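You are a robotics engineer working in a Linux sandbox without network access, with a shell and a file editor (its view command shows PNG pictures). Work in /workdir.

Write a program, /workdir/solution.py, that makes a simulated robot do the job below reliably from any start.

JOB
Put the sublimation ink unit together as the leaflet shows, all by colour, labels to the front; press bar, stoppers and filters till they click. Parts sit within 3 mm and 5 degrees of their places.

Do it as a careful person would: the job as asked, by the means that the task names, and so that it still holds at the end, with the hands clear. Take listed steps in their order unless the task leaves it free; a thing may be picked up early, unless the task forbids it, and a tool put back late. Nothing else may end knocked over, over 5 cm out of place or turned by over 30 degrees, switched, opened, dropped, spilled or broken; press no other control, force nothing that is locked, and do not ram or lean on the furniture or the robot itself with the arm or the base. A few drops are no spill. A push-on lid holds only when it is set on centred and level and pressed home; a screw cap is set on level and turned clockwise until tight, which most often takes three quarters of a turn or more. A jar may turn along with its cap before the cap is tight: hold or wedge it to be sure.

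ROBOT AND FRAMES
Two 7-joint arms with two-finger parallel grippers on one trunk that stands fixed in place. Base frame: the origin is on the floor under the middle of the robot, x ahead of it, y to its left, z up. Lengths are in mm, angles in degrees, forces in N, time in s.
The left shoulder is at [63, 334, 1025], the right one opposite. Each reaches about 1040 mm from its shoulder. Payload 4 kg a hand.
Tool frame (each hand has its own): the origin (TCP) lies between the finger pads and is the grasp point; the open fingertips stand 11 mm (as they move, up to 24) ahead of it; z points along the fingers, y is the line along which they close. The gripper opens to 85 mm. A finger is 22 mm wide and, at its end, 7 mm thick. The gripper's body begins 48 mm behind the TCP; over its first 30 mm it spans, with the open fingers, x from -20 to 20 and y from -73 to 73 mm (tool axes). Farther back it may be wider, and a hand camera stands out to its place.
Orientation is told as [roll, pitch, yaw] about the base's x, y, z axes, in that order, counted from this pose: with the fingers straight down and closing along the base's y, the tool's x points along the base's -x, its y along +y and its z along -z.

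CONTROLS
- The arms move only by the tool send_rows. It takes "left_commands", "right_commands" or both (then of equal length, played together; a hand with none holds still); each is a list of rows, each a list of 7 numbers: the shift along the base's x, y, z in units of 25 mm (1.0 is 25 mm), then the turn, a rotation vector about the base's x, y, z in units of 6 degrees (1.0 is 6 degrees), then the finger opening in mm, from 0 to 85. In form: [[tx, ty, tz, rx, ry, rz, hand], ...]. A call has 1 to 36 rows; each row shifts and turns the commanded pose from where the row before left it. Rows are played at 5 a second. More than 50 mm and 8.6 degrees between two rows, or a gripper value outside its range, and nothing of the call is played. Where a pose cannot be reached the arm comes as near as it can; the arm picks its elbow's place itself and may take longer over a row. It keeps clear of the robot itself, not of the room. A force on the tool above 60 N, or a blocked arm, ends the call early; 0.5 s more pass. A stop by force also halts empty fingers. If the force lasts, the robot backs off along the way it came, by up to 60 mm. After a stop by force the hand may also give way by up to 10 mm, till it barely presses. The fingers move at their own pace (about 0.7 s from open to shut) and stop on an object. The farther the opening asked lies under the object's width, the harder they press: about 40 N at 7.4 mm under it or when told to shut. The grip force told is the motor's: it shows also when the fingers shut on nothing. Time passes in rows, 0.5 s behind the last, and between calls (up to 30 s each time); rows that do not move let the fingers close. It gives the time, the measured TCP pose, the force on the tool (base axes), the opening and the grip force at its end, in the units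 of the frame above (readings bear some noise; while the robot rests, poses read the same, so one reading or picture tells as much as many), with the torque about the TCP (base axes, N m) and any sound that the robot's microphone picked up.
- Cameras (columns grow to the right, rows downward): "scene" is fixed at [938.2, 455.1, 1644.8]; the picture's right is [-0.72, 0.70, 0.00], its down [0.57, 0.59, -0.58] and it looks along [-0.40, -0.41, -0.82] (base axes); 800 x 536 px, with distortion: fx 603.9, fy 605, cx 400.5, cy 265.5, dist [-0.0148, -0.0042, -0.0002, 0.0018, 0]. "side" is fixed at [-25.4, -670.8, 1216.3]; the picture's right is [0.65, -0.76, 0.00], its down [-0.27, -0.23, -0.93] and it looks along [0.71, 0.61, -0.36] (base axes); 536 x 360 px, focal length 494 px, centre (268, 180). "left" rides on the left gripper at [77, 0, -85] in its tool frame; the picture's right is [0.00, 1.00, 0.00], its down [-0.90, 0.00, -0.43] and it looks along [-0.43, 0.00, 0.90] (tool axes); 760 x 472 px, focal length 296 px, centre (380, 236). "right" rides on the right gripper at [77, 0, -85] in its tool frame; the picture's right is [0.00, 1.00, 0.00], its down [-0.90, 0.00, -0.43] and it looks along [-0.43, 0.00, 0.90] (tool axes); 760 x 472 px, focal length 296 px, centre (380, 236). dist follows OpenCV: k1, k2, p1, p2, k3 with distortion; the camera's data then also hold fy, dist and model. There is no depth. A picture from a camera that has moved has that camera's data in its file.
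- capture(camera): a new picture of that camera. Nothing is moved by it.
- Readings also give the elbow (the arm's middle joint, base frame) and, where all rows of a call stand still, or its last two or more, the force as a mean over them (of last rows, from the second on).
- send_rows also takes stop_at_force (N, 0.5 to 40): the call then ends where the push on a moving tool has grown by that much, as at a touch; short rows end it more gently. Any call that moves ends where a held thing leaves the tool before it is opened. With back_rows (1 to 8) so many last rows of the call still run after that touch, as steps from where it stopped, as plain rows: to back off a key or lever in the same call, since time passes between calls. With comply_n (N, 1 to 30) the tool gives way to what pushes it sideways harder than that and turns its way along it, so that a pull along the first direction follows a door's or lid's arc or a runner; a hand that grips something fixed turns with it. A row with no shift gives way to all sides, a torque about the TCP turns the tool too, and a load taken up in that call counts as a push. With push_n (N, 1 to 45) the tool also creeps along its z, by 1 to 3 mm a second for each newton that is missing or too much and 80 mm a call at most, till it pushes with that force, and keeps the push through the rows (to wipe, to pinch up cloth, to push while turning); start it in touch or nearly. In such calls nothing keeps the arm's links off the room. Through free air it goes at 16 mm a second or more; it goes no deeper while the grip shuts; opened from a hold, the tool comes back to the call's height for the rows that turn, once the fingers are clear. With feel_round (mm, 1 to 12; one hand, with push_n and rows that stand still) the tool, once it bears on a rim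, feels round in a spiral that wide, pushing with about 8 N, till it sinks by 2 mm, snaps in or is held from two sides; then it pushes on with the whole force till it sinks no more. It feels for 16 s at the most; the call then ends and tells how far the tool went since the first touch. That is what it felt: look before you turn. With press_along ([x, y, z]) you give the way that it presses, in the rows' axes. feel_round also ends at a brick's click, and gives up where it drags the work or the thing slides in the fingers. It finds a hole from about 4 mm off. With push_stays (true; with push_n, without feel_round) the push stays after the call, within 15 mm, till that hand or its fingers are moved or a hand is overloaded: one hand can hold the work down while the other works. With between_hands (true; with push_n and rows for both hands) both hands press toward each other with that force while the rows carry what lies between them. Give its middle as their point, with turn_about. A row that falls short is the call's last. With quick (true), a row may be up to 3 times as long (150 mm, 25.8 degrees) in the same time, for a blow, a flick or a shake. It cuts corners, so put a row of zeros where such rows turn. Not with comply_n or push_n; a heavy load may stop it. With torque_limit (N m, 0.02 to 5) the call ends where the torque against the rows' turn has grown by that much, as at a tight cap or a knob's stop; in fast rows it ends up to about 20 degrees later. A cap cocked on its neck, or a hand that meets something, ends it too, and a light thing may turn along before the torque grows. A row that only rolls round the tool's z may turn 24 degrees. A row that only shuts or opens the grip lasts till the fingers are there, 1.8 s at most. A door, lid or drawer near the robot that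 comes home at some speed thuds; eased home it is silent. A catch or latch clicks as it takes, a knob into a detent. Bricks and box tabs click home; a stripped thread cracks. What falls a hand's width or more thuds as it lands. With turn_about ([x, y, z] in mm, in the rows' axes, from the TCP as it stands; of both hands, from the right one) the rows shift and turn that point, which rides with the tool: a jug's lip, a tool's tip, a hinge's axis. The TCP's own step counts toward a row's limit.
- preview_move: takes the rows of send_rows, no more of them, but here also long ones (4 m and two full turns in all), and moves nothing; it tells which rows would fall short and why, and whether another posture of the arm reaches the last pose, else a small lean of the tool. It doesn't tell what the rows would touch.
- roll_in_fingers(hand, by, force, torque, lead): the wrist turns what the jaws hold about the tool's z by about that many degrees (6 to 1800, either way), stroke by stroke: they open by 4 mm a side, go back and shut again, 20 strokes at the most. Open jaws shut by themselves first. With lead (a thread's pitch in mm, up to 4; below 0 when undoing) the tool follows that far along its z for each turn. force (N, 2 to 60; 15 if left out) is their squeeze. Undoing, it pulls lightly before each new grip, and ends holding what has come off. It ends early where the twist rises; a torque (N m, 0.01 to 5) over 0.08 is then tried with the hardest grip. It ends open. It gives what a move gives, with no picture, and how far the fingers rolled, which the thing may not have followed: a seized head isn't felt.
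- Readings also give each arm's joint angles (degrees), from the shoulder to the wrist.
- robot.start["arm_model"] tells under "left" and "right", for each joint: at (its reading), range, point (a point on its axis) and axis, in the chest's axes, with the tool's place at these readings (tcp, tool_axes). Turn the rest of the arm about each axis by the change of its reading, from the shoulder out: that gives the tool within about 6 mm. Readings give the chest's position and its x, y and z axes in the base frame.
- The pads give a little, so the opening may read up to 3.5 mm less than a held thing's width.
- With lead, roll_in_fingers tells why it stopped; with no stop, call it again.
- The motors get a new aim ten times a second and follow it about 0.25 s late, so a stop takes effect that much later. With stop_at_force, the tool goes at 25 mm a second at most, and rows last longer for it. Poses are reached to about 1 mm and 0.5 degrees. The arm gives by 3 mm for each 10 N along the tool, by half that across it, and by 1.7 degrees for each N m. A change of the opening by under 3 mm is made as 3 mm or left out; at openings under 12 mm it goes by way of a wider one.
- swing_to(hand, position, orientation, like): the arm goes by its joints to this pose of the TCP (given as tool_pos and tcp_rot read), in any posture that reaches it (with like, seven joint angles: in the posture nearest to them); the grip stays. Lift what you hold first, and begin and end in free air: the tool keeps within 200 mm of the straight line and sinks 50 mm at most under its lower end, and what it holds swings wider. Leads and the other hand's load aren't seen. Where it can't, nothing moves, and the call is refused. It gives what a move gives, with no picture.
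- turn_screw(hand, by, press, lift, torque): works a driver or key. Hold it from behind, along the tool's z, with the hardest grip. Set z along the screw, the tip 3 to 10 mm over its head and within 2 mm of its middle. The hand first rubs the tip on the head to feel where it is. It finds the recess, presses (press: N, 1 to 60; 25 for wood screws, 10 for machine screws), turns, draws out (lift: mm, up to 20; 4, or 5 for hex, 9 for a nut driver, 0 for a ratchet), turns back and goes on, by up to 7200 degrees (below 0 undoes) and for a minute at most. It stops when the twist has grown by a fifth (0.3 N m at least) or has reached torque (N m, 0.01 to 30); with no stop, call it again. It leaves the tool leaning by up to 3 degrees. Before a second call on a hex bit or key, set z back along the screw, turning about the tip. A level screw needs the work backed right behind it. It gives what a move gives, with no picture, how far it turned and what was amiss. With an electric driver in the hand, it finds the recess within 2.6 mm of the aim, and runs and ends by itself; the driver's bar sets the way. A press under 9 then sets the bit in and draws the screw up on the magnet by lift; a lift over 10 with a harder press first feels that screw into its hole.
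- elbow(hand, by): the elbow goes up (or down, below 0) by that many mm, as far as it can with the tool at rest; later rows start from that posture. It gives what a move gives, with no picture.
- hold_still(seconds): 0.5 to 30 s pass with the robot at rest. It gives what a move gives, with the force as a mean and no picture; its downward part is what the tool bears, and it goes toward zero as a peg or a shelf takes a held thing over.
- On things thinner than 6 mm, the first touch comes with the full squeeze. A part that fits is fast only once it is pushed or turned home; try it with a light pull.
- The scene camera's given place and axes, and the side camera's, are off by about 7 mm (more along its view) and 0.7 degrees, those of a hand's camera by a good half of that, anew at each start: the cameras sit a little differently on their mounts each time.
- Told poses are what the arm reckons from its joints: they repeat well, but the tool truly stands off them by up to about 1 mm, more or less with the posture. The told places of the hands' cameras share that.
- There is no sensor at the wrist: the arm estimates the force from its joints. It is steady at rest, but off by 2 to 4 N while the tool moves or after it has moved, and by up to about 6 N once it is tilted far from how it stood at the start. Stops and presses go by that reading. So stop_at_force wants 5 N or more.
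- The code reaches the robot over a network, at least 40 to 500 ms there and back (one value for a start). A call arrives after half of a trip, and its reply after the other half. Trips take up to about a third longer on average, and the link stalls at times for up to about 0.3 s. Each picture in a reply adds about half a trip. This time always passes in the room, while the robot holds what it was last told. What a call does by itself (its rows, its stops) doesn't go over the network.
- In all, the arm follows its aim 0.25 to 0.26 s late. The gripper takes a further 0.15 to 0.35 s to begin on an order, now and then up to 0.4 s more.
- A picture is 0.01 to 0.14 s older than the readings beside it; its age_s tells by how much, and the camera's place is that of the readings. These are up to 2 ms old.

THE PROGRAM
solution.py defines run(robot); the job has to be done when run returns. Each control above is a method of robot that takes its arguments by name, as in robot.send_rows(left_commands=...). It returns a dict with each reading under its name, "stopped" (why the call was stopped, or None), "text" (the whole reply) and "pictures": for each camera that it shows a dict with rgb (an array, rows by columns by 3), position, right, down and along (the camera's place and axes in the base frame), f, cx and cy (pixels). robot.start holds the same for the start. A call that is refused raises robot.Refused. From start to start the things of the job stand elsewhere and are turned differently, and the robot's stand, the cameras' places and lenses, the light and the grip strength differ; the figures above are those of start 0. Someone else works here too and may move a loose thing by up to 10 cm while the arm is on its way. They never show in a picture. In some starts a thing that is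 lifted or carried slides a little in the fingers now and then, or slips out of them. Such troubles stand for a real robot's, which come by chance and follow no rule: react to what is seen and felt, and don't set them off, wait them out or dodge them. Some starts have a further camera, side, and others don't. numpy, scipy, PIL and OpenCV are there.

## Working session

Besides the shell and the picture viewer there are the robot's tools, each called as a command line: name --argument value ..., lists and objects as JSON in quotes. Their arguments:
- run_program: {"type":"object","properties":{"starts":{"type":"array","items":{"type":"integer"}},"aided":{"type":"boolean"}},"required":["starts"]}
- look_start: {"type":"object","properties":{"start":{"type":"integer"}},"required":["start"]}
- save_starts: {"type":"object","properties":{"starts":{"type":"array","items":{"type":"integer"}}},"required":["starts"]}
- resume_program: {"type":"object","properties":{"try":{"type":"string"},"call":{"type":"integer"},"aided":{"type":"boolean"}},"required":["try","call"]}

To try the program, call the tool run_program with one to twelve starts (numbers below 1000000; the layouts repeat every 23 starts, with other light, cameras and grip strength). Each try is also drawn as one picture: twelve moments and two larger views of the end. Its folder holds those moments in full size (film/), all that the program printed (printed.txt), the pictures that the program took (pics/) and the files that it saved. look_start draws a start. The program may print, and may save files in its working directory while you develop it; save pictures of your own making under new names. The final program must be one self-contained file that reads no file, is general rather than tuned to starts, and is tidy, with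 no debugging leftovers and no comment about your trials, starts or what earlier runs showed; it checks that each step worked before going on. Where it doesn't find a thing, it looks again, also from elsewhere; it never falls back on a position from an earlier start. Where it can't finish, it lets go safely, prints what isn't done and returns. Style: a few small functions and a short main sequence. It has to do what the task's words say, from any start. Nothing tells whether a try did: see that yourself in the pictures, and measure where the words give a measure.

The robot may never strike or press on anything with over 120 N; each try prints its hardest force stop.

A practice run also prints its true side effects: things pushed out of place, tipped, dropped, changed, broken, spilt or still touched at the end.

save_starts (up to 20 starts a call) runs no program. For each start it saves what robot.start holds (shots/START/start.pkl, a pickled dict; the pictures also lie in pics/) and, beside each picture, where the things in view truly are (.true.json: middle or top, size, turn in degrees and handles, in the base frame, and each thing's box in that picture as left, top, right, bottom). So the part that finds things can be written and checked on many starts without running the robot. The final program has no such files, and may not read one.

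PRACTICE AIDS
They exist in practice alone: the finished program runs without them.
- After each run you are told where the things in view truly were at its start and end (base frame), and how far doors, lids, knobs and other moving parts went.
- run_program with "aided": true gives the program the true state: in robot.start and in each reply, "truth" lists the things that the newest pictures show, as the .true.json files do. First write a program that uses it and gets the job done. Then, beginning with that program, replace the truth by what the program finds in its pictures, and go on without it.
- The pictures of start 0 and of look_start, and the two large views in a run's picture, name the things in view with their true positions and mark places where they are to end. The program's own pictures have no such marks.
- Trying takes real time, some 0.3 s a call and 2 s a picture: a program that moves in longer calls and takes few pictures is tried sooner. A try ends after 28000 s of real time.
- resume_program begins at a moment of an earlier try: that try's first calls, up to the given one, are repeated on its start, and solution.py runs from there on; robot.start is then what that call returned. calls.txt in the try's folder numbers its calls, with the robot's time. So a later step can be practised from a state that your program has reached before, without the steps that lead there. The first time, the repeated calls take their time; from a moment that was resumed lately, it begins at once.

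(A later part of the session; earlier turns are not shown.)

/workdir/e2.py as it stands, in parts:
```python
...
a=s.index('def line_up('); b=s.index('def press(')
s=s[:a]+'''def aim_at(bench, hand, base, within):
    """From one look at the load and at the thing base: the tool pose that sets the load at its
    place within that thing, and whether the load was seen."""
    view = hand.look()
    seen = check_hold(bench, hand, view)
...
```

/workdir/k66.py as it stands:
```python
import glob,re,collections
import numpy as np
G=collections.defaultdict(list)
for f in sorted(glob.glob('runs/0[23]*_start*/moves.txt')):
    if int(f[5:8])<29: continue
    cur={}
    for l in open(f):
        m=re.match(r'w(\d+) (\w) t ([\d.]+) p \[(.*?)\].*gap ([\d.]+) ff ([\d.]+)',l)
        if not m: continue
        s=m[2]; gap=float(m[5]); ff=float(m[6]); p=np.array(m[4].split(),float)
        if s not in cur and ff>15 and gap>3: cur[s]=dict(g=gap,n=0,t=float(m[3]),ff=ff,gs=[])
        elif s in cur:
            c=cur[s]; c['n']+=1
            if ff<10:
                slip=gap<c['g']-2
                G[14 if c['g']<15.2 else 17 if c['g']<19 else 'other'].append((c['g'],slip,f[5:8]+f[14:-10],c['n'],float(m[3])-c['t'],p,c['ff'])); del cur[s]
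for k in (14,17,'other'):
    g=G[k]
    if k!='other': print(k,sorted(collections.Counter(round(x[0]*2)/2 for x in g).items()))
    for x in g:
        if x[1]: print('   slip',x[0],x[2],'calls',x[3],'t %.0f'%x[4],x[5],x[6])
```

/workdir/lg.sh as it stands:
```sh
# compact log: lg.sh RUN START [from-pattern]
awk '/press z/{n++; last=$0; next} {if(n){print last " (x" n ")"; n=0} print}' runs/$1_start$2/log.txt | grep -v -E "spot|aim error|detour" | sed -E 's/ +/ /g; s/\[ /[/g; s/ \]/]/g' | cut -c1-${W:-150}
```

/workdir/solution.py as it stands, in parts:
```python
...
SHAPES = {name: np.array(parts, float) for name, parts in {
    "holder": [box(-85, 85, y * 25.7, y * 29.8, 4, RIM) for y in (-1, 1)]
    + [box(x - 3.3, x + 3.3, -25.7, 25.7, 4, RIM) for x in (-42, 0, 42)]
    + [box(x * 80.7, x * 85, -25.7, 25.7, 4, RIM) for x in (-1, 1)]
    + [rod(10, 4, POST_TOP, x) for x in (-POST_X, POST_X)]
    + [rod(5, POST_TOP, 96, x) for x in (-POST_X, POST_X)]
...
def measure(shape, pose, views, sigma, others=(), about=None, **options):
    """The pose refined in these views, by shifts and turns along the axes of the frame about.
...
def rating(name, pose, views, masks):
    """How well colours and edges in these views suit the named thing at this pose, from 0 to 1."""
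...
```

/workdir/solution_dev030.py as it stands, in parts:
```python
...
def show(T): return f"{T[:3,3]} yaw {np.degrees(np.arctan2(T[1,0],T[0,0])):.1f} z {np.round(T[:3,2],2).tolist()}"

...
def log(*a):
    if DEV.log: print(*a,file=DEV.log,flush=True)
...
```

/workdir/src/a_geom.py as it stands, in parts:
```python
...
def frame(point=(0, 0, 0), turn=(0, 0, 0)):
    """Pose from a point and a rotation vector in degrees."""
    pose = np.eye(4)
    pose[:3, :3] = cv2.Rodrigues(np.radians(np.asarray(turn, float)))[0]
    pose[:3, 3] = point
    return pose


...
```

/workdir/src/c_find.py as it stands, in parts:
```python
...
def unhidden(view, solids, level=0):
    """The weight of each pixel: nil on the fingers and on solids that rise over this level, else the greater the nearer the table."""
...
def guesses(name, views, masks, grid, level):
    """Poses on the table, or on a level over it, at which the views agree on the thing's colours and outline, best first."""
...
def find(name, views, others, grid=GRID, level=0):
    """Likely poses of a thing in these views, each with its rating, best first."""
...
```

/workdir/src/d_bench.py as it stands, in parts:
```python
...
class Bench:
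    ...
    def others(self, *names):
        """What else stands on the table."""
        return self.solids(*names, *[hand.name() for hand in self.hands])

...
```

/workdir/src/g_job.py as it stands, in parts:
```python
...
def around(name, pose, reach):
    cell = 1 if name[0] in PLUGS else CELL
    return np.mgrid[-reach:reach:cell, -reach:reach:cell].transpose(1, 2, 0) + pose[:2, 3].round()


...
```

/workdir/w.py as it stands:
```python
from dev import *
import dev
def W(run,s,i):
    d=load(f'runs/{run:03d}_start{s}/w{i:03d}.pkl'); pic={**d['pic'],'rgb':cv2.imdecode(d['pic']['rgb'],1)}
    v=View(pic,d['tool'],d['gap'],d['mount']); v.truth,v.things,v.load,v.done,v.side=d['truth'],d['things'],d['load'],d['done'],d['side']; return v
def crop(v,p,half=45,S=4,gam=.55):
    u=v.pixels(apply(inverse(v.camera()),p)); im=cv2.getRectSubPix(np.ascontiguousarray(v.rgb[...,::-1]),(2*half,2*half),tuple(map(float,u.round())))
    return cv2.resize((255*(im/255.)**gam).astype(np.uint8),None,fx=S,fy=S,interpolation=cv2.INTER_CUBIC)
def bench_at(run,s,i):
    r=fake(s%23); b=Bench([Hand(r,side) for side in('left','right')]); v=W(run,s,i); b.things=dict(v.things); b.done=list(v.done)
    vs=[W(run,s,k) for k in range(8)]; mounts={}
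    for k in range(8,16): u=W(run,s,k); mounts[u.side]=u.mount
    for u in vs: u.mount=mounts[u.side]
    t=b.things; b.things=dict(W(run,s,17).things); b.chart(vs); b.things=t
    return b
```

```bash
cd /workdir && W=170 sh lg.sh 037 190 | sed -n '/inspect black stopper/,/cyan filter plan/p' | head -50;  grep -n "gap" runs/037_start190/moves.txt | awk '{for(i=1;i<=NF;i++) if($i=="gap"){g=$(i+1); f=$(i+3)} if(f>15 && pf<15) print $1,$4,g,f; pf=f}' | tr '\n' ';'; echo;  grep -n "gap" runs/037_start192/moves.txt | awk '{for(i=1;i<=NF;i++) if($i=="gap"){g=$(i+1); f=$(i+3)} if(f>15 && pf<15) print $1,$4,g,f; pf=f}' | tr '\n' ';'
```

```text
 w91 inspect black stopper | 0.32 [700.2 -65.2 779.8] yaw 180.0 z [0.0, -0.0, -1.0] | 0.15 | 0.13
black stopper plan left cost 11.1 14 12 lean 135 tilt 45>45 [528.9 153.4 769.5] t 882
 w92 sighting black stopper | 0.38 [701.3 -64.4 780.] yaw 180.0 z [0.0, -0.0, -1.0] moved [1.1 0.8 0.2] 0.0
TROUBLE black stopper the fingers did not close on it
 w94 inspect black stopper | 0.28 [712.2 -72.7 779.8] yaw 180.0 z [0.0, -0.0, -1.0] | 0.26 | 0.12
black stopper plan left cost 10.9 14 12 lean 135 tilt 45>45 [528.9 153.4 769.5] t 934
 w95 sighting black stopper | 0.38 [712.4 -73.7 779.9] yaw 180.0 z [0.0, -0.0, -1.0] moved [0.3 -1. 0.1] 0.0
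TROUBLE black stopper the fingers did not close on it
 w113 inspect black stopper | 0.28 [739.4 -113. 779.8] yaw 180.0 z [0.0, -0.0, -1.0] | 0.15 | 0.10
black stopper plan left cost 15.9 14 6 lean 135 tilt 45>45 [528.9 151.4 769.5] t 1094
 w114 sighting black stopper | 0.30 [740.2 -112.5 779.8] yaw 180.0 z [0.0, -0.0, -1.0] moved [0.8 0.5 0.] 0.0
TROUBLE black stopper the fingers did not close on it
 w116 inspect black stopper | 0.32 [756.2 -115.5 767.] yaw -138.4 z [-0.75, -0.66, 0.0] | 0.30 | 0.24
black stopper plan left cost 31.2 20 6 lean 90 tilt 60>10 [541.7 139.9 767.] t 1144
 w117 sighting black stopper | 0.37 [755.7 -112.8 766.4] yaw -134.9 z [-0.71, -0.71, 0.0] moved [-0.2 2.2 -0.6] 3.5
black stopper plan right cost 3.7 14 12 lean 90 tilt 0>90 final t 1194
 w118 sighting black stopper | 0.29 [541.2 138.4 767.1] yaw -102.4 z [-0.98, 0.21, 0.0] moved [-0.5 -1.5 0.1] 0.4
TROUBLE black stopper the fingers did not close on it
 w137 inspect black stopper | 0.30 [552.7 199.1 767.] yaw -176.2 z [-1.0, -0.07, 0.0] | 0.18 | 0.11
black stopper plan right cost 3.8 14 12 lean 27 tilt 63>27 final t 1361
 w138 sighting black stopper | 0.36 [551.1 199.3 766.6] yaw -175.0 z [-1.0, -0.09, 0.0] moved [-1.6 0. -0.4] 1.2
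 w139 hold black stopper | 0.45 [621.3 104.4 887.8] yaw 69.8 z [0.04, -0.0, 1.0] moved [-2.5 -2. -1.6] 2.3
 w139 sighting holder | 0.59 [637.8 167.7 760.1] yaw -89.9 z [0.0, 0.0, 1.0] moved [-2.5 -1.5 0.1] 0.0
 w140 hold black stopper | 0.45 [621.6 104.8 863.5] yaw 70.2 z [-0.0, -0.0, 1.0] moved [-0.3 0.2 -0.1] 0.1
 w140 sighting holder | 0.54 [637.5 167.8 759.8] yaw -90.0 z [0.0, 0.0, 1.0] moved [-0.3 0.1 -0.2] 0.1
 sunk to 1.8 [1. -0.2 1.]
 press z -1.7 aim -20.3 [-4.6 -5.5 20.6] snap drift 0.7 (x7)
 w143 inspect magenta filter | 0.38 [463.3 -5.2 768.5] yaw -100.9 z [-0.19, -0.98, 0.0] | 0.12
magenta filter plan left cost 8.2 17 12 lean 35 tilt 56>35 final t 1442
 w144 sighting magenta filter | 0.62 [463.7 -5.8 768.4] yaw -100.9 z [-0.19, -0.98, 0.0] moved [0.4 -0.6 -0.1] 0.1
 w145 hold magenta filter | 0.47 [654.3 188.7 885.9] yaw -29.8 z [-0.01, -0.0, 1.0] moved [0.7 -0.4 -4.] 0.6
 w145 sighting holder | 0.66 [640.4 169.3 759.8] yaw -89.9 z [0.0, 0.0, 1.0] moved [3. 1.6 -0.2] 0.1
 w146 hold magenta filter | 0.54 [655.6 189.8 862.] yaw -29.9 z [0.01, 0.01, 1.0] moved [-0.2 -0.3 -1.3] 0.7
 w146 sighting holder | 0.62 [640.8 169.7 759.1] yaw -89.9 z [0.0, 0.0, 1.0] moved [0.4 0.4 -0.9] 0.0
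 sunk to 1.1 [-0.2 -1.4 2.]
 press z -1.4 aim -12.1 [-1. -0.3 14.6] snap drift 0.8 (x4)
 w149 inspect yellow filter | 0.47 [608. -43.1 768.5] yaw 2.7 z [1.0, 0.05, 0.0] | 0.09
yellow filter plan right cost 16.1 17 12 lean 80 tilt 10>10 [535.6 258.9 768.5] t 1514
 w150 sighting yellow filter | 0.53 [608.4 -42.2 768.3] yaw 2.9 z [1.0, 0.05, 0.0] moved [0.5 1. -0.2] 0.2
yellow filter plan left cost 10.6 17 12 lean 27 tilt 63>27 [550.5 -69. 767.5] t 1551
 w151 sighting yellow filter | 0.62 [534.7 258.4 767.8] yaw -6.0 z [-0.1, -0.99, 0.0] moved [-0.8 -0.5 -0.7] 0.0
 w152 hold yellow filter | 0.57 [551.2 -68.4 804.4] yaw -20.0 z [-0.0, -0.0, 1.0] moved [0.6 0.2 -2.2] 0.1
 w152 sighting block | 0.93 [530.1 -5.3 760.2] yaw -90.0 z [0.0, 0.0, 1.0] moved [0.6 0.7 0.2] 0.1
 w153 hold yellow filter | 0.60 [551.4 -68.1 780.4] yaw -20.0 z [-0.0, -0.0, 1.0] moved [-0.4 -0.4 -0.1] 0.2
 w153 sighting block | 0.92 [529.9 -5.6 760.] yaw -90.0 z [0.0, 0.0, 1.0] moved [-0.3 -0.4 0.] 0.0
 sunk to -0.4 [0.5 -0.6 0.4]
yellow filter plan left cost 4.2 17 12 lean 0 tilt 0>0 final t 1601
 w154 sighting yellow filter | 0.57 [551.2 -68. 764.] yaw -20.0 z [0.0, 0.0, 1.0] moved [0.4 0.6 -1.] 0.0
 w155 hold yellow filter | 0.53 [656. 148.9 890.3] yaw -89.9 z [0.0, -0.0, 1.0] moved [-0.7 -0.6 -0.1] 0.0
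 w155 sighting holder | 0.69 [639.2 169.7 758.8] yaw -89.9 z [0.0, 0.0, 1.0] moved [-1.6 -0. -1.2] 0.0
82:w20 184.0 49.9 34.1;102:w24 214.5 49.9 34.2;130:w31 255.4 49.9 33.2;157:w38 299.8 49.9 33.9;179:w42 333.8 49.9 33.9;206:w49 384.0 49.9 33.8;230:w53 429.1 50.4 33.9;259:w57 486.6 49.9 42.0;291:w64 547.2 22.0 41.4;328:w70 612.4 13.6 31.8;376:w77 704.5 19.6 42.5;396:w78 741.4 13.6 27.6;450:w88 841.7 13.6 32.2;627:w118 1172.0 20.5 33.2;736:w139 1386.5 13.6 30.1;777:w145 1468.2 16.5 30.1;815:w151 1532.5 16.5 36.6;835:w152 1584.0 16.5 28.7;852:w155 1612.4 16.5 28.4;884:w161 1672.5 29.9 41.2;900:w162 1705.3 16.5 33.1;934:w168 1764.3 16.5 29.7;
83:w19 204.3 19.6 33.8;113:w23 256.8 50.0 40.7;138:w30 305.9 50.0 34.1;165:w37 352.4 50.0 33.6;193:w44 414.7 50.0 33.1;226:w51 473.4 22.0 34.8;266:w57 540.5 13.7 32.1;311:w63 621.4 13.7 34.6;351:w69 694.9 14.1 29.8;415:w79 812.1 13.7 35.0;463:w86 901.3 16.3 29.7;498:w91 967.0 16.3 27.3;514:w92 1005.1 16.3 28.2;546:w95 1054.8 16.7 28.3;586:w101 1125.2 16.3 33.8;626:w107 1204.3 16.3 27.3;645:w108 1244.0 16.3 30.8;
```

```bash
cd /workdir && export OMP_NUM_THREADS=1 OPENBLAS_NUM_THREADS=1 && python k66.py | cut -c1-200; cat > k72.py <<'E'
import glob,re,collections
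import numpy as np
# gap and grip force of each stopper hold, with its lean
for f in sorted(glob.glob('runs/03[3-7]_start*/log.txt')):
    plans=[]
    for l in open(f):
        m=re.match(r'(\w+) (stopper) plan (\w+) cost ([\d.]+) (14) (\d+) lean (\d+) tilt (\d+)>(\d+) (final|\[.*?\]) t (\d+)',l)
        if m: plans.append((float(m[11]),int(m[7]),int(m[8]),m[1]))
    out=[];pf=0
    for l in open(f.replace('log.txt','moves.txt')):
        m=re.match(r'w(\d+) (\w) t ([\d.]+) p \[(.*?)\].*gap ([\d.]+) ff ([\d.]+)',l)
        if not m: continue
        t,g,ff=float(m[3]),float(m[5]),float(m[6])
        if ff>15 and pf<15 and 3<g<15.5:
            p=[p for p in plans if p[0]<t]
            if p: out.append('%s%d:%.1f/%.0f'%('' if p[-1][1]+p[-1][2] in range(86,95) else 'u',p[-1][1],g,ff))
        pf=ff
    print(f[5:8],f[14:-8],' '.join(out))
E
python k72.py
```

```text
14 [(6.0, 6), (12.5, 1), (13.0, 1), (13.5, 157), (14.0, 30), (14.5, 1)]
   slip 13.7 029130 calls 3 t 5 [536.6 240.3 936.5] 33.3
   slip 13.5 034137 calls 13 t 31 [646.7  -2.5 869.9] 24.3
   slip 6.0 036182 calls 1 t 2 [575.  108.3 854.7] 35.5
   slip 13.6 036182 calls 5 t 12 [ 762.6  156.1 1027.9] 23.5
   slip 12.5 036187 calls 9 t 33 [795.5 106.  866.7] 25.8
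   slip 13.7 037193 calls 4 t 8 [636.1 -22.5 899.6] 25.7
   slip 12.8 037195 calls 12 t 23 [677.6 193.7 880.3] 23.8
17 [(16.0, 1), (16.5, 230), (17.0, 11)]
   slip 16.4 032155 calls 2 t 3 [ 640.9 -134.   936.6] 19.7
   slip 16.3 035175 calls 1 t 2 [552.  210.1 831.5] 18.5
   slip 16.3 036185 calls 4 t 13 [607.4 103.5 939.3] 28.7
   slip 16.6 037193 calls 6 t 16 [ 701.8  353.2 1032.2] 23.7
   slip 16.4 037194 calls 3 t 7 [612.1 355.3 981.9] 30.0
   slip 50.0 029130 calls 2 t 3 [533.6 380.7 994.5] 35.3
   slip 50.0 029130 calls 3 t 7 [633.7 365.9 913.7] 36.1
   slip 50.0 029134 calls 2 t 3 [534.8 312.6 993.8] 26.8
   slip 49.9 030141 calls 1 t 1 [798.4 336.8 887.3] 26.3
   slip 50.1 030154 calls 2 t 3 [778.9 149.1 997.9] 26.9
   slip 34.0 034135 calls 3 t 5 [ 686.9  251.8 1007.1] 30.3
   slip 19.5 034137 calls 5 t 10 [573.8 129.3 822. ] 29.3
   slip 50.0 036179 calls 1 t 2 [552.3 244.6 885. ] 31.1
   slip 50.0 036179 calls 5 t 13 [690.4 141.9 884.4] 30.6
   slip 34.1 036188 calls 1 t 2 [631.2 312.3 900.2] 25.2
   slip 49.9 037190 calls 2 t 3 [514.9 347.  994.9] 34.1
   slip 49.9 037190 calls 2 t 3 [653.  339.3 994.7] 33.9
   slip 49.9 037190 calls 3 t 5 [648.9 247.1 994.4] 33.8
   slip 50.0 037194 calls 2 t 3 [739.4 350.9 974.8] 37.5
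034 135 
034 136 u90:14.1/22 u90:6.1/28 90:13.6/24 90:13.6/22 u0:13.6/20 90:13.6/22
034 137 90:13.5/28 u0:13.5/32 35:13.5/32 35:13.9/35 90:13.5/30 50:13.5/24
034 138 u90:13.7/32 90:13.7/28 90:13.7/29 u100:13.7/34 90:13.7/33
034 140 35:13.6/28 90:13.6/33 80:13.6/29 u100:13.6/32 90:13.6/33
034 164 
035 171 u0:13.5/26 90:13.5/24 90:13.5/30 u0:13.5/31
035 172 80:13.6/28 90:13.6/25 90:13.6/29 90:14.0/24
035 173 u100:13.6/22 90:13.6/23 90:13.6/24 u0:14.0/22 35:13.6/22
035 174 u100:14.1/23 90:14.1/19 90:13.6/18 90:13.6/21 u0:14.1/19
035 175 90:13.6/21 90:13.6/23 90:13.9/20 u0:13.9/20
035 176 90:13.6/22 80:13.6/25 u0:14.0/23 90:14.0/23
036 177 
036 178 u90:13.7/31 90:13.7/26 90:13.7/28 90:13.7/28
036 179 
036 180 35:14.0/24 u90:13.7/26 90:13.7/25
036 181 u65:14.0/21 u90:14.0/21 90:13.7/20 u35:14.4/24
036 182 u115:13.6/30 u115:6.0/36 90:13.6/24
036 183 90:13.7/24 u0:13.7/24 35:13.9/26 90:13.7/23
036 184 90:13.6/28 90:13.6/26 90:14.1/26 u100:14.1/24 90:13.6/26
036 185 u0:13.7/24 35:13.7/27 90:13.7/28 u90:13.7/24
036 186 35:13.4/26 90:13.4/30 80:13.4/26 u100:13.4/26 90:13.4/27
036 187 27:13.5/35 u27:13.5/33 80:12.5/26
036 188 u135:13.5/22 90:14.0/22 27:14.0/22 u35:13.5/28 90:14.0/22 90:13.5/23 90:14.0/24 90:13.5/24 90:13.5/23
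037 189 u90:13.6/25 u115:13.6/25 90:13.6/24 u90:13.6/29 90:13.6/29
037 190 90:13.6/32 90:13.6/28 u0:13.6/32 27:13.6/30
037 191 90:13.6/25 90:13.6/24 u90:13.6/29 u0:13.6/24
037 192 90:13.7/32 50:13.7/35 90:14.1/30 80:13.7/35
037 193 90:13.7/25 90:13.7/25 u100:13.7/28 90:13.7/26 u135:13.7/26 90:13.7/26 27:13.7/32
037 194 u0:13.6/25 90:13.6/26 90:13.6/26 u0:13.6/31
037 195 50:12.8/24
```

```bash
cd /workdir && export OMP_NUM_THREADS=1 OPENBLAS_NUM_THREADS=1 && cat k57.py; cat > k73.py <<'E'
from w import *
import dev
def t(r,s,I,n,xy,level=0,reach=130):
    vs=[W(r,s,i) for i in I]; b=bench_at(r,s,I[-1]); b.things.pop(n,None)
    masks=[unhidden(v,b.others(n),level) for v in vs]; g=guesses(n,vs,masks,around(n,frame([*xy,0]),reach),level)
    top={}
    for sc,p in g: top.setdefault(round(p[2,2],1),(round(float(sc),2),p[:2,3].round().tolist()))
    f=find(n,vs,b.others(n),around(n,frame([*xy,0]),reach),level)
    print(s,I,top,'\n     ',[('%.2f'%r,show(p)) for r,p in f[:3]])
if __name__=='__main__':
    k=('stopper','black'); m=('stopper','magenta')
    t(37,190,[89,90,91],k,(705,-65)); t(37,190,[93,94],k,(712,-72)); t(37,190,[111,112,113],k,(739,-113)); t(37,190,[115,116],k,(756,-115))
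    t(36,182,[88,89,90],m,(755,29)); t(36,182,[116,117,118],m,(755,29))
    t(37,195,[68,69,70],m,(716,186),95,100); t(37,195,[183,184,185],m,(716,186),95,100)
E
python k73.py; W=170 sh lg.sh 037 192 | grep -B4 -A4 TROUBLE;  W=170 sh lg.sh 037 193 | grep -B4 -A5 TROUBLE
```

```text
from w import *
import re
res=[]
for f in sorted(glob.glob('runs/0[23]*_start*/log.txt')):
    run,s=map(int,re.search(r'runs/(\d+)_start(\d+)',f).groups())
    if run not in (29,30,32): continue
    for l in open(f):
        m=re.search(r'w(\d+) inspect (\w+) (stopper|filter) \| ([\d.]+) err \[(.*?)\] ([\d.]+)',l)
        if not m or float(m[4])<.2: continue
        w=int(m[1]); name=(m[3],m[2]); V=[W(run,s,k) for k in (w-2,w-1,w)]; t=V[2].truth[name]; others=[(SHAPES[n[0]],p) for n,p in V[2].things.items() if n!=name]
        if np.linalg.norm(np.array(m[5].split(),float))>8 or t[2,3]>790: continue
        F=find(name,V,others,around(name,t,40))
        if not F: print(run,s,w,name,'none'); continue
        r,p=F[0]; new=p[2,2]<-.4 or .6<p[2,2]<.8; rival=max([q for q,o in F if (o[2,2]<-.4 or .6<o[2,2]<.8)],default=0); res.append(rival/r); rival/r>.75 and print("  rival",run,s,w,name,round(r,2),round(rival,2))
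        if new or abs(r-float(m[4]))>.08: print(run,s,w,name,'old',m[4],'new %.2f'%r,np.round(p[2,2],2),flush=True)
print(len(res),np.sort(res)[-12:].round(2))
190 [89, 90, 91] {np.float64(-1.0): (0.31, [700.0, -65.0]), np.float64(0.0): (0.25, [713.0, -63.0]), np.float64(1.0): (0.2, [794.0, -49.0]), np.float64(0.7): (0.16, [796.0, -43.0])} 
      [('0.32', '[700.2 -65.2 779.8] yaw 180.0 z [0.0, -0.0, -1.0]'), ('0.15', '[713.  -62.7 767. ] yaw 179.6 z [-1.0, 0.01, 0.0]'), ('0.13', '[693.4 -63.2 767. ] yaw -25.3 z [0.9, -0.43, 0.0]')]
190 [93, 94] {np.float64(0.0): (0.31, [725.0, -76.0]), np.float64(-1.0): (0.31, [712.0, -73.0]), np.float64(1.0): (0.22, [809.0, -56.0]), np.float64(0.7): (0.18, [826.0, -125.0])} 
      [('0.28', '[712.2 -72.7 779.8] yaw 180.0 z [0.0, -0.0, -1.0]'), ('0.26', '[725.7 -75.6 767. ] yaw 179.8 z [-1.0, 0.0, 0.0]'), ('0.12', '[706.9 -69.1 767. ] yaw -32.0 z [0.85, -0.53, 0.0]')]
190 [111, 112, 113] {np.float64(-1.0): (0.31, [740.0, -113.0]), np.float64(1.0): (0.27, [809.0, -88.0]), np.float64(0.7): (0.19, [811.0, -89.0]), np.float64(0.0): (0.17, [743.0, -105.0])} 
      [('0.28', '[ 739.4 -113.   779.8] yaw 180.0 z [0.0, -0.0, -1.0]'), ('0.15', '[ 630.4 -156.4  767. ] yaw 153.1 z [-0.89, 0.45, 0.0]'), ('0.10', '[ 742.6 -104.9  767. ] yaw -115.9 z [-0.44, -0.9, 0.0]')]
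190 [115, 116] {np.float64(0.0): (0.38, [755.0, -115.0]), np.float64(-1.0): (0.36, [744.0, -122.0]), np.float64(1.0): (0.25, [822.0, -124.0]), np.float64(0.7): (0.22, [825.0, -138.0])} 
      [('0.32', '[ 756.2 -115.5  767. ] yaw -138.4 z [-0.75, -0.66, 0.0]'), ('0.30', '[ 744.6 -122.7  779.8] yaw -180.0 z [0.0, 0.0, -1.0]'), ('0.24', '[ 754.3 -110.7  767. ] yaw -108.2 z [-0.31, -0.95, 0.0]')]
182 [88, 89, 90] {np.float64(-1.0): (0.65, [755.0, 29.0]), np.float64(0.0): (0.11, [755.0, 24.0])} 
      [('0.70', '[754.7  29.4 779.8] yaw 179.9 z [0.0, -0.0, -1.0]')]
182 [116, 117, 118] {np.float64(-1.0): (0.59, [755.0, 29.0]), np.float64(0.0): (0.14, [755.0, 49.0])} 
      [('0.66', '[754.8  29.5 779.8] yaw 180.0 z [0.0, -0.0, -1.0]')]
195 [68, 69, 70] {np.float64(0.0): (0.27, [705.0, 205.0]), np.float64(-1.0): (0.2, [719.0, 205.0])} 
      [('0.35', '[705.9 204.1 862. ] yaw 2.5 z [1.0, 0.04, 0.0]'), ('0.14', '[718.8 204.4 874.8] yaw 179.9 z [0.0, -0.0, -1.0]'), ('0.05', '[721.  221.1 862. ] yaw -97.1 z [-0.12, -0.99, 0.0]')]
195 [183, 184, 185] {np.float64(0.0): (0.29, [707.0, 207.0]), np.float64(-1.0): (0.18, [721.0, 207.0])} 
      [('0.33', '[707.4 206.4 862. ] yaw -8.5 z [0.99, -0.15, 0.0]'), ('0.15', '[720.7 206.7 874.8] yaw 180.0 z [0.0, -0.0, -1.0]'), ('0.13', '[708.4 201.1 862. ] yaw 11.8 z [0.98, 0.2, 0.0]')]
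 press z -2.4 aim -22.7 [-2.4 -1.8 25.2] snap drift 1.6 (x8)
 w73 inspect black stopper | 0.28 [763.9 168.8 767.] yaw 174.0 z [-0.99, 0.11, 0.0] | 0.17 | 0.16
black stopper plan left cost 9.9 14 12 lean 90 tilt 0>0 [576.9 139.4 767.] t 761
 w74 sighting black stopper | 0.46 [764.3 168.5 767.7] yaw 172.4 z [-0.99, 0.13, 0.0] moved [0.4 -0.1 0.7] 1.5
TROUBLE black stopper the fingers did not close on it
 w77 inspect black stopper | 0.32 [770.7 250.3 767.] yaw 178.7 z [-1.0, 0.02, 0.0] | 0.24
black stopper plan left cost 5.7 14 12 lean 80 tilt 10>80 final t 800
 w78 sighting black stopper | 0.37 [771.4 250.4 767.8] yaw 179.1 z [-1.0, 0.02, 0.0] moved [0.7 0. 0.8] 0.4
 w79 hold black stopper | 0.49 [674.5 56.7 889.6] yaw 120.4 z [-0.01, -0.01, 1.0] moved [0.4 0.4 -0.6] 0.6
 press z -3.8 aim -27.4 [-9.7 -7.4 25.] snap drift 1.2 (x10)
 w71 inspect black stopper | 0.29 [606.6 -71.3 779.8] yaw 180.0 z [0.0, -0.0, -1.0] | 0.06
black stopper plan right cost 10.7 14 12 lean 135 tilt 45>45 [516.1 144. 769.5] t 799
 w72 sighting black stopper | 0.25 [606.6 -71.1 780.1] yaw 180.0 z [0.0, -0.0, -1.0] moved [-0. 0.2 0.3] 0.0
TROUBLE black stopper the black stopper is not where it was
 w75 inspect black stopper | 0.29 [606.8 -71.3 779.8] yaw 180.0 z [0.0, -0.0, -1.0] | 0.22 | 0.14
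black stopper plan right cost 10.7 14 12 lean 135 tilt 45>45 [517. 148. 769.5] t 840
 w76 sighting black stopper | 0.27 [606.1 -71. 780.2] yaw 180.0 z [0.0, -0.0, -1.0] moved [-0.7 0.2 0.4] 0.0
 w79 inspect black stopper | 0.45 [528. 141.5 767.] yaw 84.0 z [0.11, 0.99, 0.0] | 0.29 | 0.11
black stopper plan left cost 3.8 14 12 lean 90 tilt 0>90 final t 912
 w80 sighting black stopper | 0.30 [528.2 141.8 767.] yaw 84.1 z [0.1, 0.99, 0.0] moved [0.2 0.3 -0.] 0.1
TROUBLE black stopper it slipped out of the fingers
 w99 inspect black stopper | 0.28 [583.4 -146.5 767.] yaw 151.5 z [-0.88, 0.48, 0.0] | 0.26 | 0.14
black stopper plan right cost 6.0 14 12 lean 27 tilt 63>27 final t 1091
 w100 sighting black stopper | 0.28 [582.2 -146.5 767.8] yaw 151.9 z [-0.88, 0.47, 0.0] moved [-1.2 -0.1 0.8] 0.3
 w101 hold black stopper | 0.34 [614.5 125.2 887.4] yaw 68.3 z [0.02, -0.01, 1.0] moved [-0.7 2.7 -2.2] 1.8
 w101 sighting holder | 0.61 [633.2 186.8 759.3] yaw -91.7 z [0.0, 0.0, 1.0] moved [-0.4 1.9 -0.7] 0.1
--
 press z -1.3 aim -12.5 [0.2 0.8 14.4] snap drift 0.6 (x4)
 w120 inspect cyan filter | 0.51 [703.7 -4.9 768.5] yaw -168.8 z [-0.98, -0.19, 0.0]
cyan filter plan right cost 11.8 17 12 lean 90 tilt 10>90 final t 1391
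 w121 sighting cyan filter | 0.58 [704.1 -4.5 767.9] yaw -168.8 z [-0.98, -0.19, 0.0] moved [0.4 0.4 -0.6] 0.0
TROUBLE cyan filter it slipped out of the fingers
 w124 inspect cyan filter | 0.10 [768.5 -69.2 768.5] yaw 89.5 z [0.01, 1.0, 0.0] | 0.07 | 0.06
 w127 inspect cyan filter | 0.09 [782.7 223.5 778.6] yaw -178.5 z [0.84, 0.02, -0.54] | 0.07 | 0.03
 w130 inspect cyan filter
 w133 inspect cyan filter | 0.12 [610.6 49.2 802.6] yaw 79.6 z [0.16, 0.87, 0.47] | 0.10 | 0.04
 w136 inspect cyan filter | 0.08 [642.4 95.8 849.1] yaw 67.8 z [0.33, 0.82, 0.47] | 0.07 | 0.06
 push left tilt 0 touch -8.7
TROUBLE cyan filter the cyan filter was not found
 w155 inspect cyan filter | 0.47 [740.5 206.2 768.5] yaw -153.7 z [-0.9, -0.44, 0.0]
cyan filter plan left cost 11.9 17 12 lean 80 tilt 10>10 [535.5 259. 768.5] t 1700
 w156 sighting cyan filter | 0.55 [740.5 206.4 768.4] yaw -153.8 z [-0.9, -0.44, 0.0] moved [-0. 0.2 -0.1] 0.1
cyan filter plan left cost 4.6 17 12 lean 27 tilt 63>27 final t 1732
 w157 sighting cyan filter | 0.52 [535.2 258.8 768.3] yaw -30.1 z [-0.5, -0.87, 0.0] moved [-0.3 -0.2 -0.2] 0.1
```

```bash
cd /workdir && export OMP_NUM_THREADS=1 OPENBLAS_NUM_THREADS=1 && cat > k70.py <<'E'
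from w import *
ims=[]
for s,I,p in ((190,(89,90,91,92),(705,-65,767)),(193,(69,70,71,72),(610,-72,767)),(193,(73,74,75,76),(610,-72,767))):
    row=[]
    for i in I:
        v=W(37,s,i); row.append(crop(v,np.array(p,float),half=30,S=5)); print(s,i,v.told[:3,3].round(),v.things.get(('stopper','black'),np.eye(4))[:3,2:].T.round(1).tolist())
    ims.append(np.hstack(row))
cv2.imwrite('v/a.png',np.vstack(ims))
E
python k70.py; grep "spot black stopper" runs/037_start19[03]/log.txt | cut -c1-170
```

```text
190 89 [700. 233. 982.] [[0.0, -0.0, -1.0], [700.8, -66.9, 779.8]]
190 90 [602. -70. 959.] [[0.0, -0.0, -1.0], [700.8, -66.9, 779.8]]
190 91 [721.  62. 990.] [[0.0, -0.0, -1.0], [700.8, -66.9, 779.8]]
190 92 [688. -50. 949.] [[0.0, -0.0, -1.0], [700.2, -65.2, 779.8]]
193 69 [ 551. -103.  959.] [[0.0, 0.0, -1.0], [606.8, -70.6, 779.8]]
193 70 [512. -63. 959.] [[0.0, 0.0, -1.0], [606.8, -70.6, 779.8]]
193 71 [634.  40. 959.] [[0.0, 0.0, -1.0], [606.8, -70.6, 779.8]]
193 72 [589. -56. 950.] [[0.0, -0.0, -1.0], [606.6, -71.3, 779.8]]
193 73 [ 551. -111.  959.] [[0.0, -0.0, -1.0], [606.6, -71.3, 779.8]]
193 74 [497. -82. 959.] [[0.0, -0.0, -1.0], [606.6, -71.3, 779.8]]
193 75 [611.  50. 959.] [[0.0, -0.0, -1.0], [606.6, -71.3, 779.8]]
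193 76 [588. -56. 949.] [[0.0, -0.0, -1.0], [606.8, -71.3, 779.8]]
runs/037_start190/log.txt:  w15 spot black stopper | 0.31 [700.8 -66.9 779.8] yaw 180.0 z [0.0, -0.0, -1.0] | 0.22
runs/037_start190/log.txt:  w111 spot black stopper | 0.19 [ 739.9 -112.4  779.8] yaw 180.0 z [0.0, -0.0, -1.0] | 0.12 | 0.12
runs/037_start190/log.txt:  w134 spot black stopper | 0.20 [540.  197.8 779.8] yaw -180.0 z [0.0, 0.0, -1.0]
runs/037_start193/log.txt:  w15 spot black stopper | 0.26 [606.8 -70.6 779.8] yaw -180.0 z [0.0, 0.0, -1.0]
runs/037_start193/log.txt:  w96 spot black stopper | 0.12 [ 581.8 -147.2  767. ] yaw 143.4 z [-0.8, 0.6, 0.0] | 0.11 | 0.07
```

View /workdir/v/a.png

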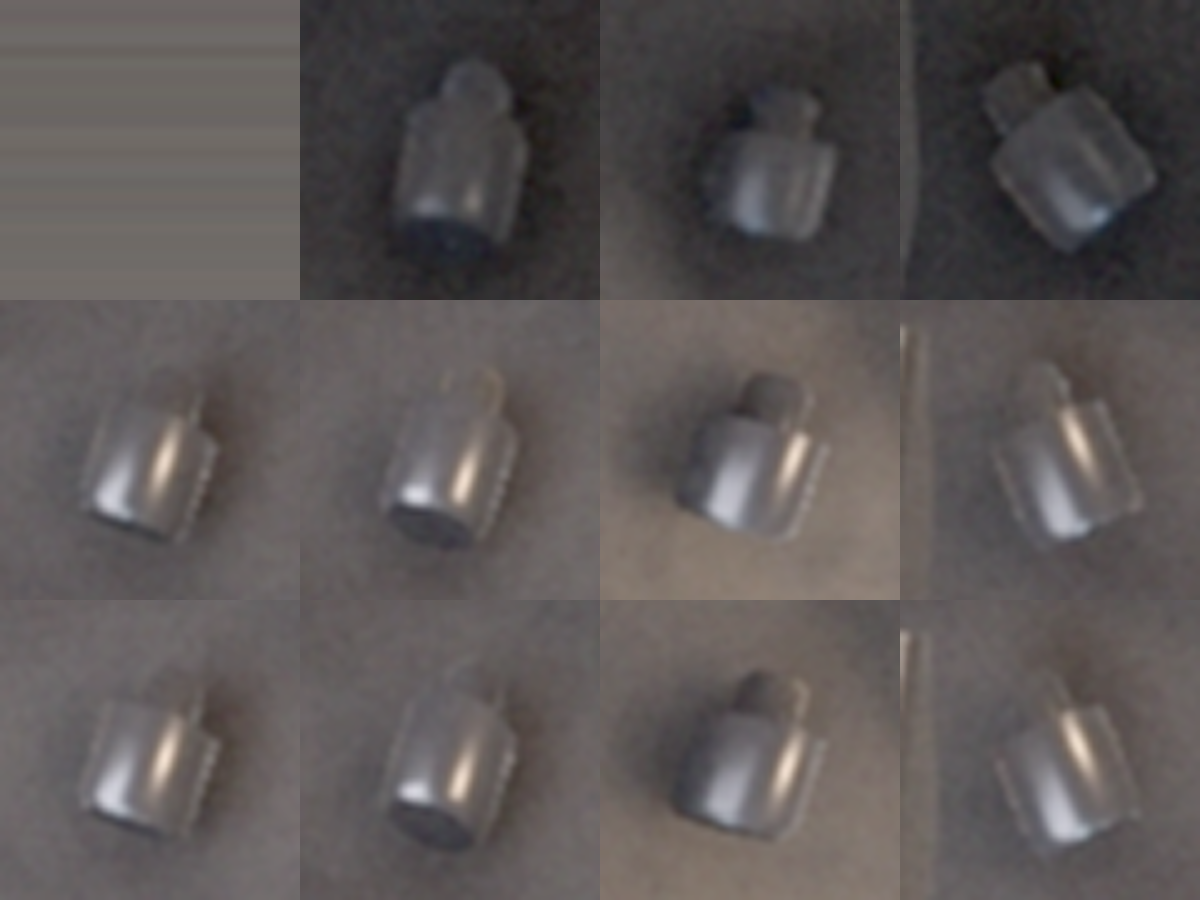

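```bash
cd /workdir && export OMP_NUM_THREADS=1 OPENBLAS_NUM_THREADS=1 && cat > k74.py <<'E'
from w import *
import solution, dev, w
k=('stopper','black')
G=find.__globals__; G['DEBUG']=True
G['RESTS']['stopper'].pop(1)
for s,I,xy,yaw in ((190,(89,90,91),(705,-65),-11),(193,(69,70,71),(610,-72),-18),(193,(73,74,75),(610,-72),-18),(190,(111,112,113),(739,-113),None),(190,(93,94),(712,-72),None)):
    vs=[W(37,s,i) for i in I]; b=bench_at(37,s,I[-1]); print(s,I)
    f=find(k,vs,b.others(k),around(k,frame([*xy,0]),130))
    if yaw:
        t=frame([*xy,767],Z*yaw)@frame(turn=Y*-90)@frame(Z*-10); masks=[unhidden(v,b.others(k)) for v in vs]
        print('   true',show(t),rating(k,t,vs,masks)); t=measure(SHAPES['stopper'],t,vs,(3,3,0,0,0,10),b.others(k),reaches=(4,3,2,2)); print('   fit',show(t),rating(k,t,vs,masks))
E
python k74.py
```

```text
190 (89, 90, 91)
[0.73, 0.86, 0.23, 0.07]    ('stopper', 'black') [713. -63. 767.] yaw 180.0 z [-1.0, 0.0, 0.0] 0.25 rating 0.15
[0.69, 0.94, 0.16, 0.12]    ('stopper', 'black') [694. -63. 767.] yaw -30.0 z [0.87, -0.5, 0.0] 0.18 rating 0.13
[0.74, 0.47, 0.18, 0.22]    ('stopper', 'black') [ 619. -190.  767.] yaw 150.0 z [-0.87, 0.5, 0.0] 0.15 rating 0.13
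[0.67, 0.76, 0.1, 0.17]    ('stopper', 'black') [754. -35. 767.] yaw -90.0 z [-0.0, -1.0, 0.0] 0.14 rating 0.08
[0.6, 0.74, 0.04, 0.35]    ('stopper', 'black') [ 753. -139.  767.] yaw -165.0 z [-0.97, -0.26, 0.0] 0.14 rating 0.04
[0.57, 0.82, 0.19, 0.24]    ('stopper', 'black') [693. -70. 767.] yaw 15.0 z [0.97, 0.26, 0.0] 0.13 rating 0.17
[0.71, 0.92, 0.04, 0.17]   true [714.8 -66.9 767. ] yaw -11.0 z [-0.98, 0.19, 0.0] 0.03900292397938402
[0.72, 0.9, 0.27, 0.13]   fit [712.8 -68.9 767. ] yaw -13.4 z [-0.97, 0.23, 0.0] 0.2114803756890856
193 (69, 70, 71)
[0.63, 0.87, 0.06, 0.37]    ('stopper', 'black') [600. -68. 767.] yaw -30.0 z [0.87, -0.5, 0.0] 0.16 rating 0.06
[0.86, 0.9, 0.09, 0.19]    ('stopper', 'black') [612. -79. 767.] yaw 135.0 z [-0.71, 0.71, 0.0] 0.14 rating 0.09
[0.88, 0.92, 0.23, 0.02]    ('stopper', 'black') [620. -71. 767.] yaw 180.0 z [-1.0, 0.0, 0.0] 0.13 rating 0.14
[0.19, 0.68, 0.22]    ('stopper', 'black') [509.  56. 772.] yaw 60.0 z [0.35, 0.61, 0.71] 0.12 rating 0.05
[0.5, 0.95, 0.08, 0.55]    ('stopper', 'black') [600. -72. 767.] yaw 0.0 z [1.0, 0.0, 0.0] 0.12 rating 0.07
[0.8, 0.89, 0.12, -0.02]    ('stopper', 'black') [601. -66. 767.] yaw -60.0 z [0.5, -0.87, 0.0] 0.12 rating 0.06
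[0.9, 0.91, 0.27, 0.03]   true [619.5 -75.1 767. ] yaw -18.0 z [-0.95, 0.31, 0.0] 0.17568916658775957
[0.88, 0.91, 0.27, 0.06]   fit [619.3 -75.5 767. ] yaw -17.5 z [-0.95, 0.3, 0.0] 0.1991075020527906
193 (73, 74, 75)
[0.7, 0.92, 0.14, 0.25]    ('stopper', 'black') [601. -66. 767.] yaw -30.0 z [0.87, -0.5, 0.0] 0.16 rating 0.14
[0.81, 0.93, 0.31, 0.06]    ('stopper', 'black') [620. -75. 767.] yaw 165.0 z [-0.97, 0.26, 0.0] 0.16 rating 0.22
[0.59, 0.94, 0.15, 0.28]    ('stopper', 'black') [600. -70. 767.] yaw 0.0 z [1.0, 0.0, 0.0] 0.15 rating 0.15
[0.11, 0.72, 0.17]    ('stopper', 'black') [508.  56. 772.] yaw 45.0 z [0.5, 0.5, 0.71] 0.14 rating 0.03
[0.8, 0.86, 0.16, 0.02]    ('stopper', 'black') [615. -84. 767.] yaw 150.0 z [-0.87, 0.5, 0.0] 0.14 rating 0.09
[0.81, 0.91, 0.13, -0.02]    ('stopper', 'black') [601. -66. 767.] yaw -60.0 z [0.5, -0.87, 0.0] 0.12 rating 0.07
[0.87, 0.92, 0.28, 0.07]   true [619.5 -75.1 767. ] yaw -18.0 z [-0.95, 0.31, 0.0] 0.21130434007884075
[0.8, 0.93, 0.32, 0.07]   fit [619.1 -75.5 767. ] yaw -16.3 z [-0.96, 0.28, 0.0] 0.2275844157301932
190 (111, 112, 113)
[0.87, 0.71, 0.12, 0.18]    ('stopper', 'black') [ 743. -105.  767.] yaw -120.0 z [-0.5, -0.87, 0.0] 0.17 rating 0.10
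[0.68, 0.49, 0.22, 0.21]    ('stopper', 'black') [ 630. -157.  767.] yaw 150.0 z [-0.87, 0.5, 0.0] 0.17 rating 0.15
[0.77, 0.85, 0.1, 0.1]    ('stopper', 'black') [ 746. -101.  767.] yaw -150.0 z [-0.87, -0.5, 0.0] 0.17 rating 0.07
[0.5, 0.45, 0.26, 0.11]    ('stopper', 'black') [ 619. -212.  767.] yaw -15.0 z [0.97, -0.26, 0.0] 0.15 rating 0.12
[0.85, 0.71, 0.12, 0.26]    ('stopper', 'black') [ 730. -112.  767.] yaw 15.0 z [0.97, 0.26, 0.0] 0.15 rating 0.12
[0.3, 0.47, 0.16, 0.03]    ('stopper', 'black') [ 623. -174.  767.] yaw -30.0 z [0.87, -0.5, 0.0] 0.13 rating 0.04
190 (93, 94)
[0.8, 0.88, 0.28, 0.18]    ('stopper', 'black') [725. -76. 767.] yaw 180.0 z [-1.0, 0.0, 0.0] 0.31 rating 0.26
[0.6, 0.91, 0.08, 0.47]    ('stopper', 'black') [706. -72. 767.] yaw 0.0 z [1.0, 0.0, 0.0] 0.20 rating 0.08
[0.69, 0.92, 0.11, 0.28]    ('stopper', 'black') [706. -68. 767.] yaw -30.0 z [0.87, -0.5, 0.0] 0.16 rating 0.12
```

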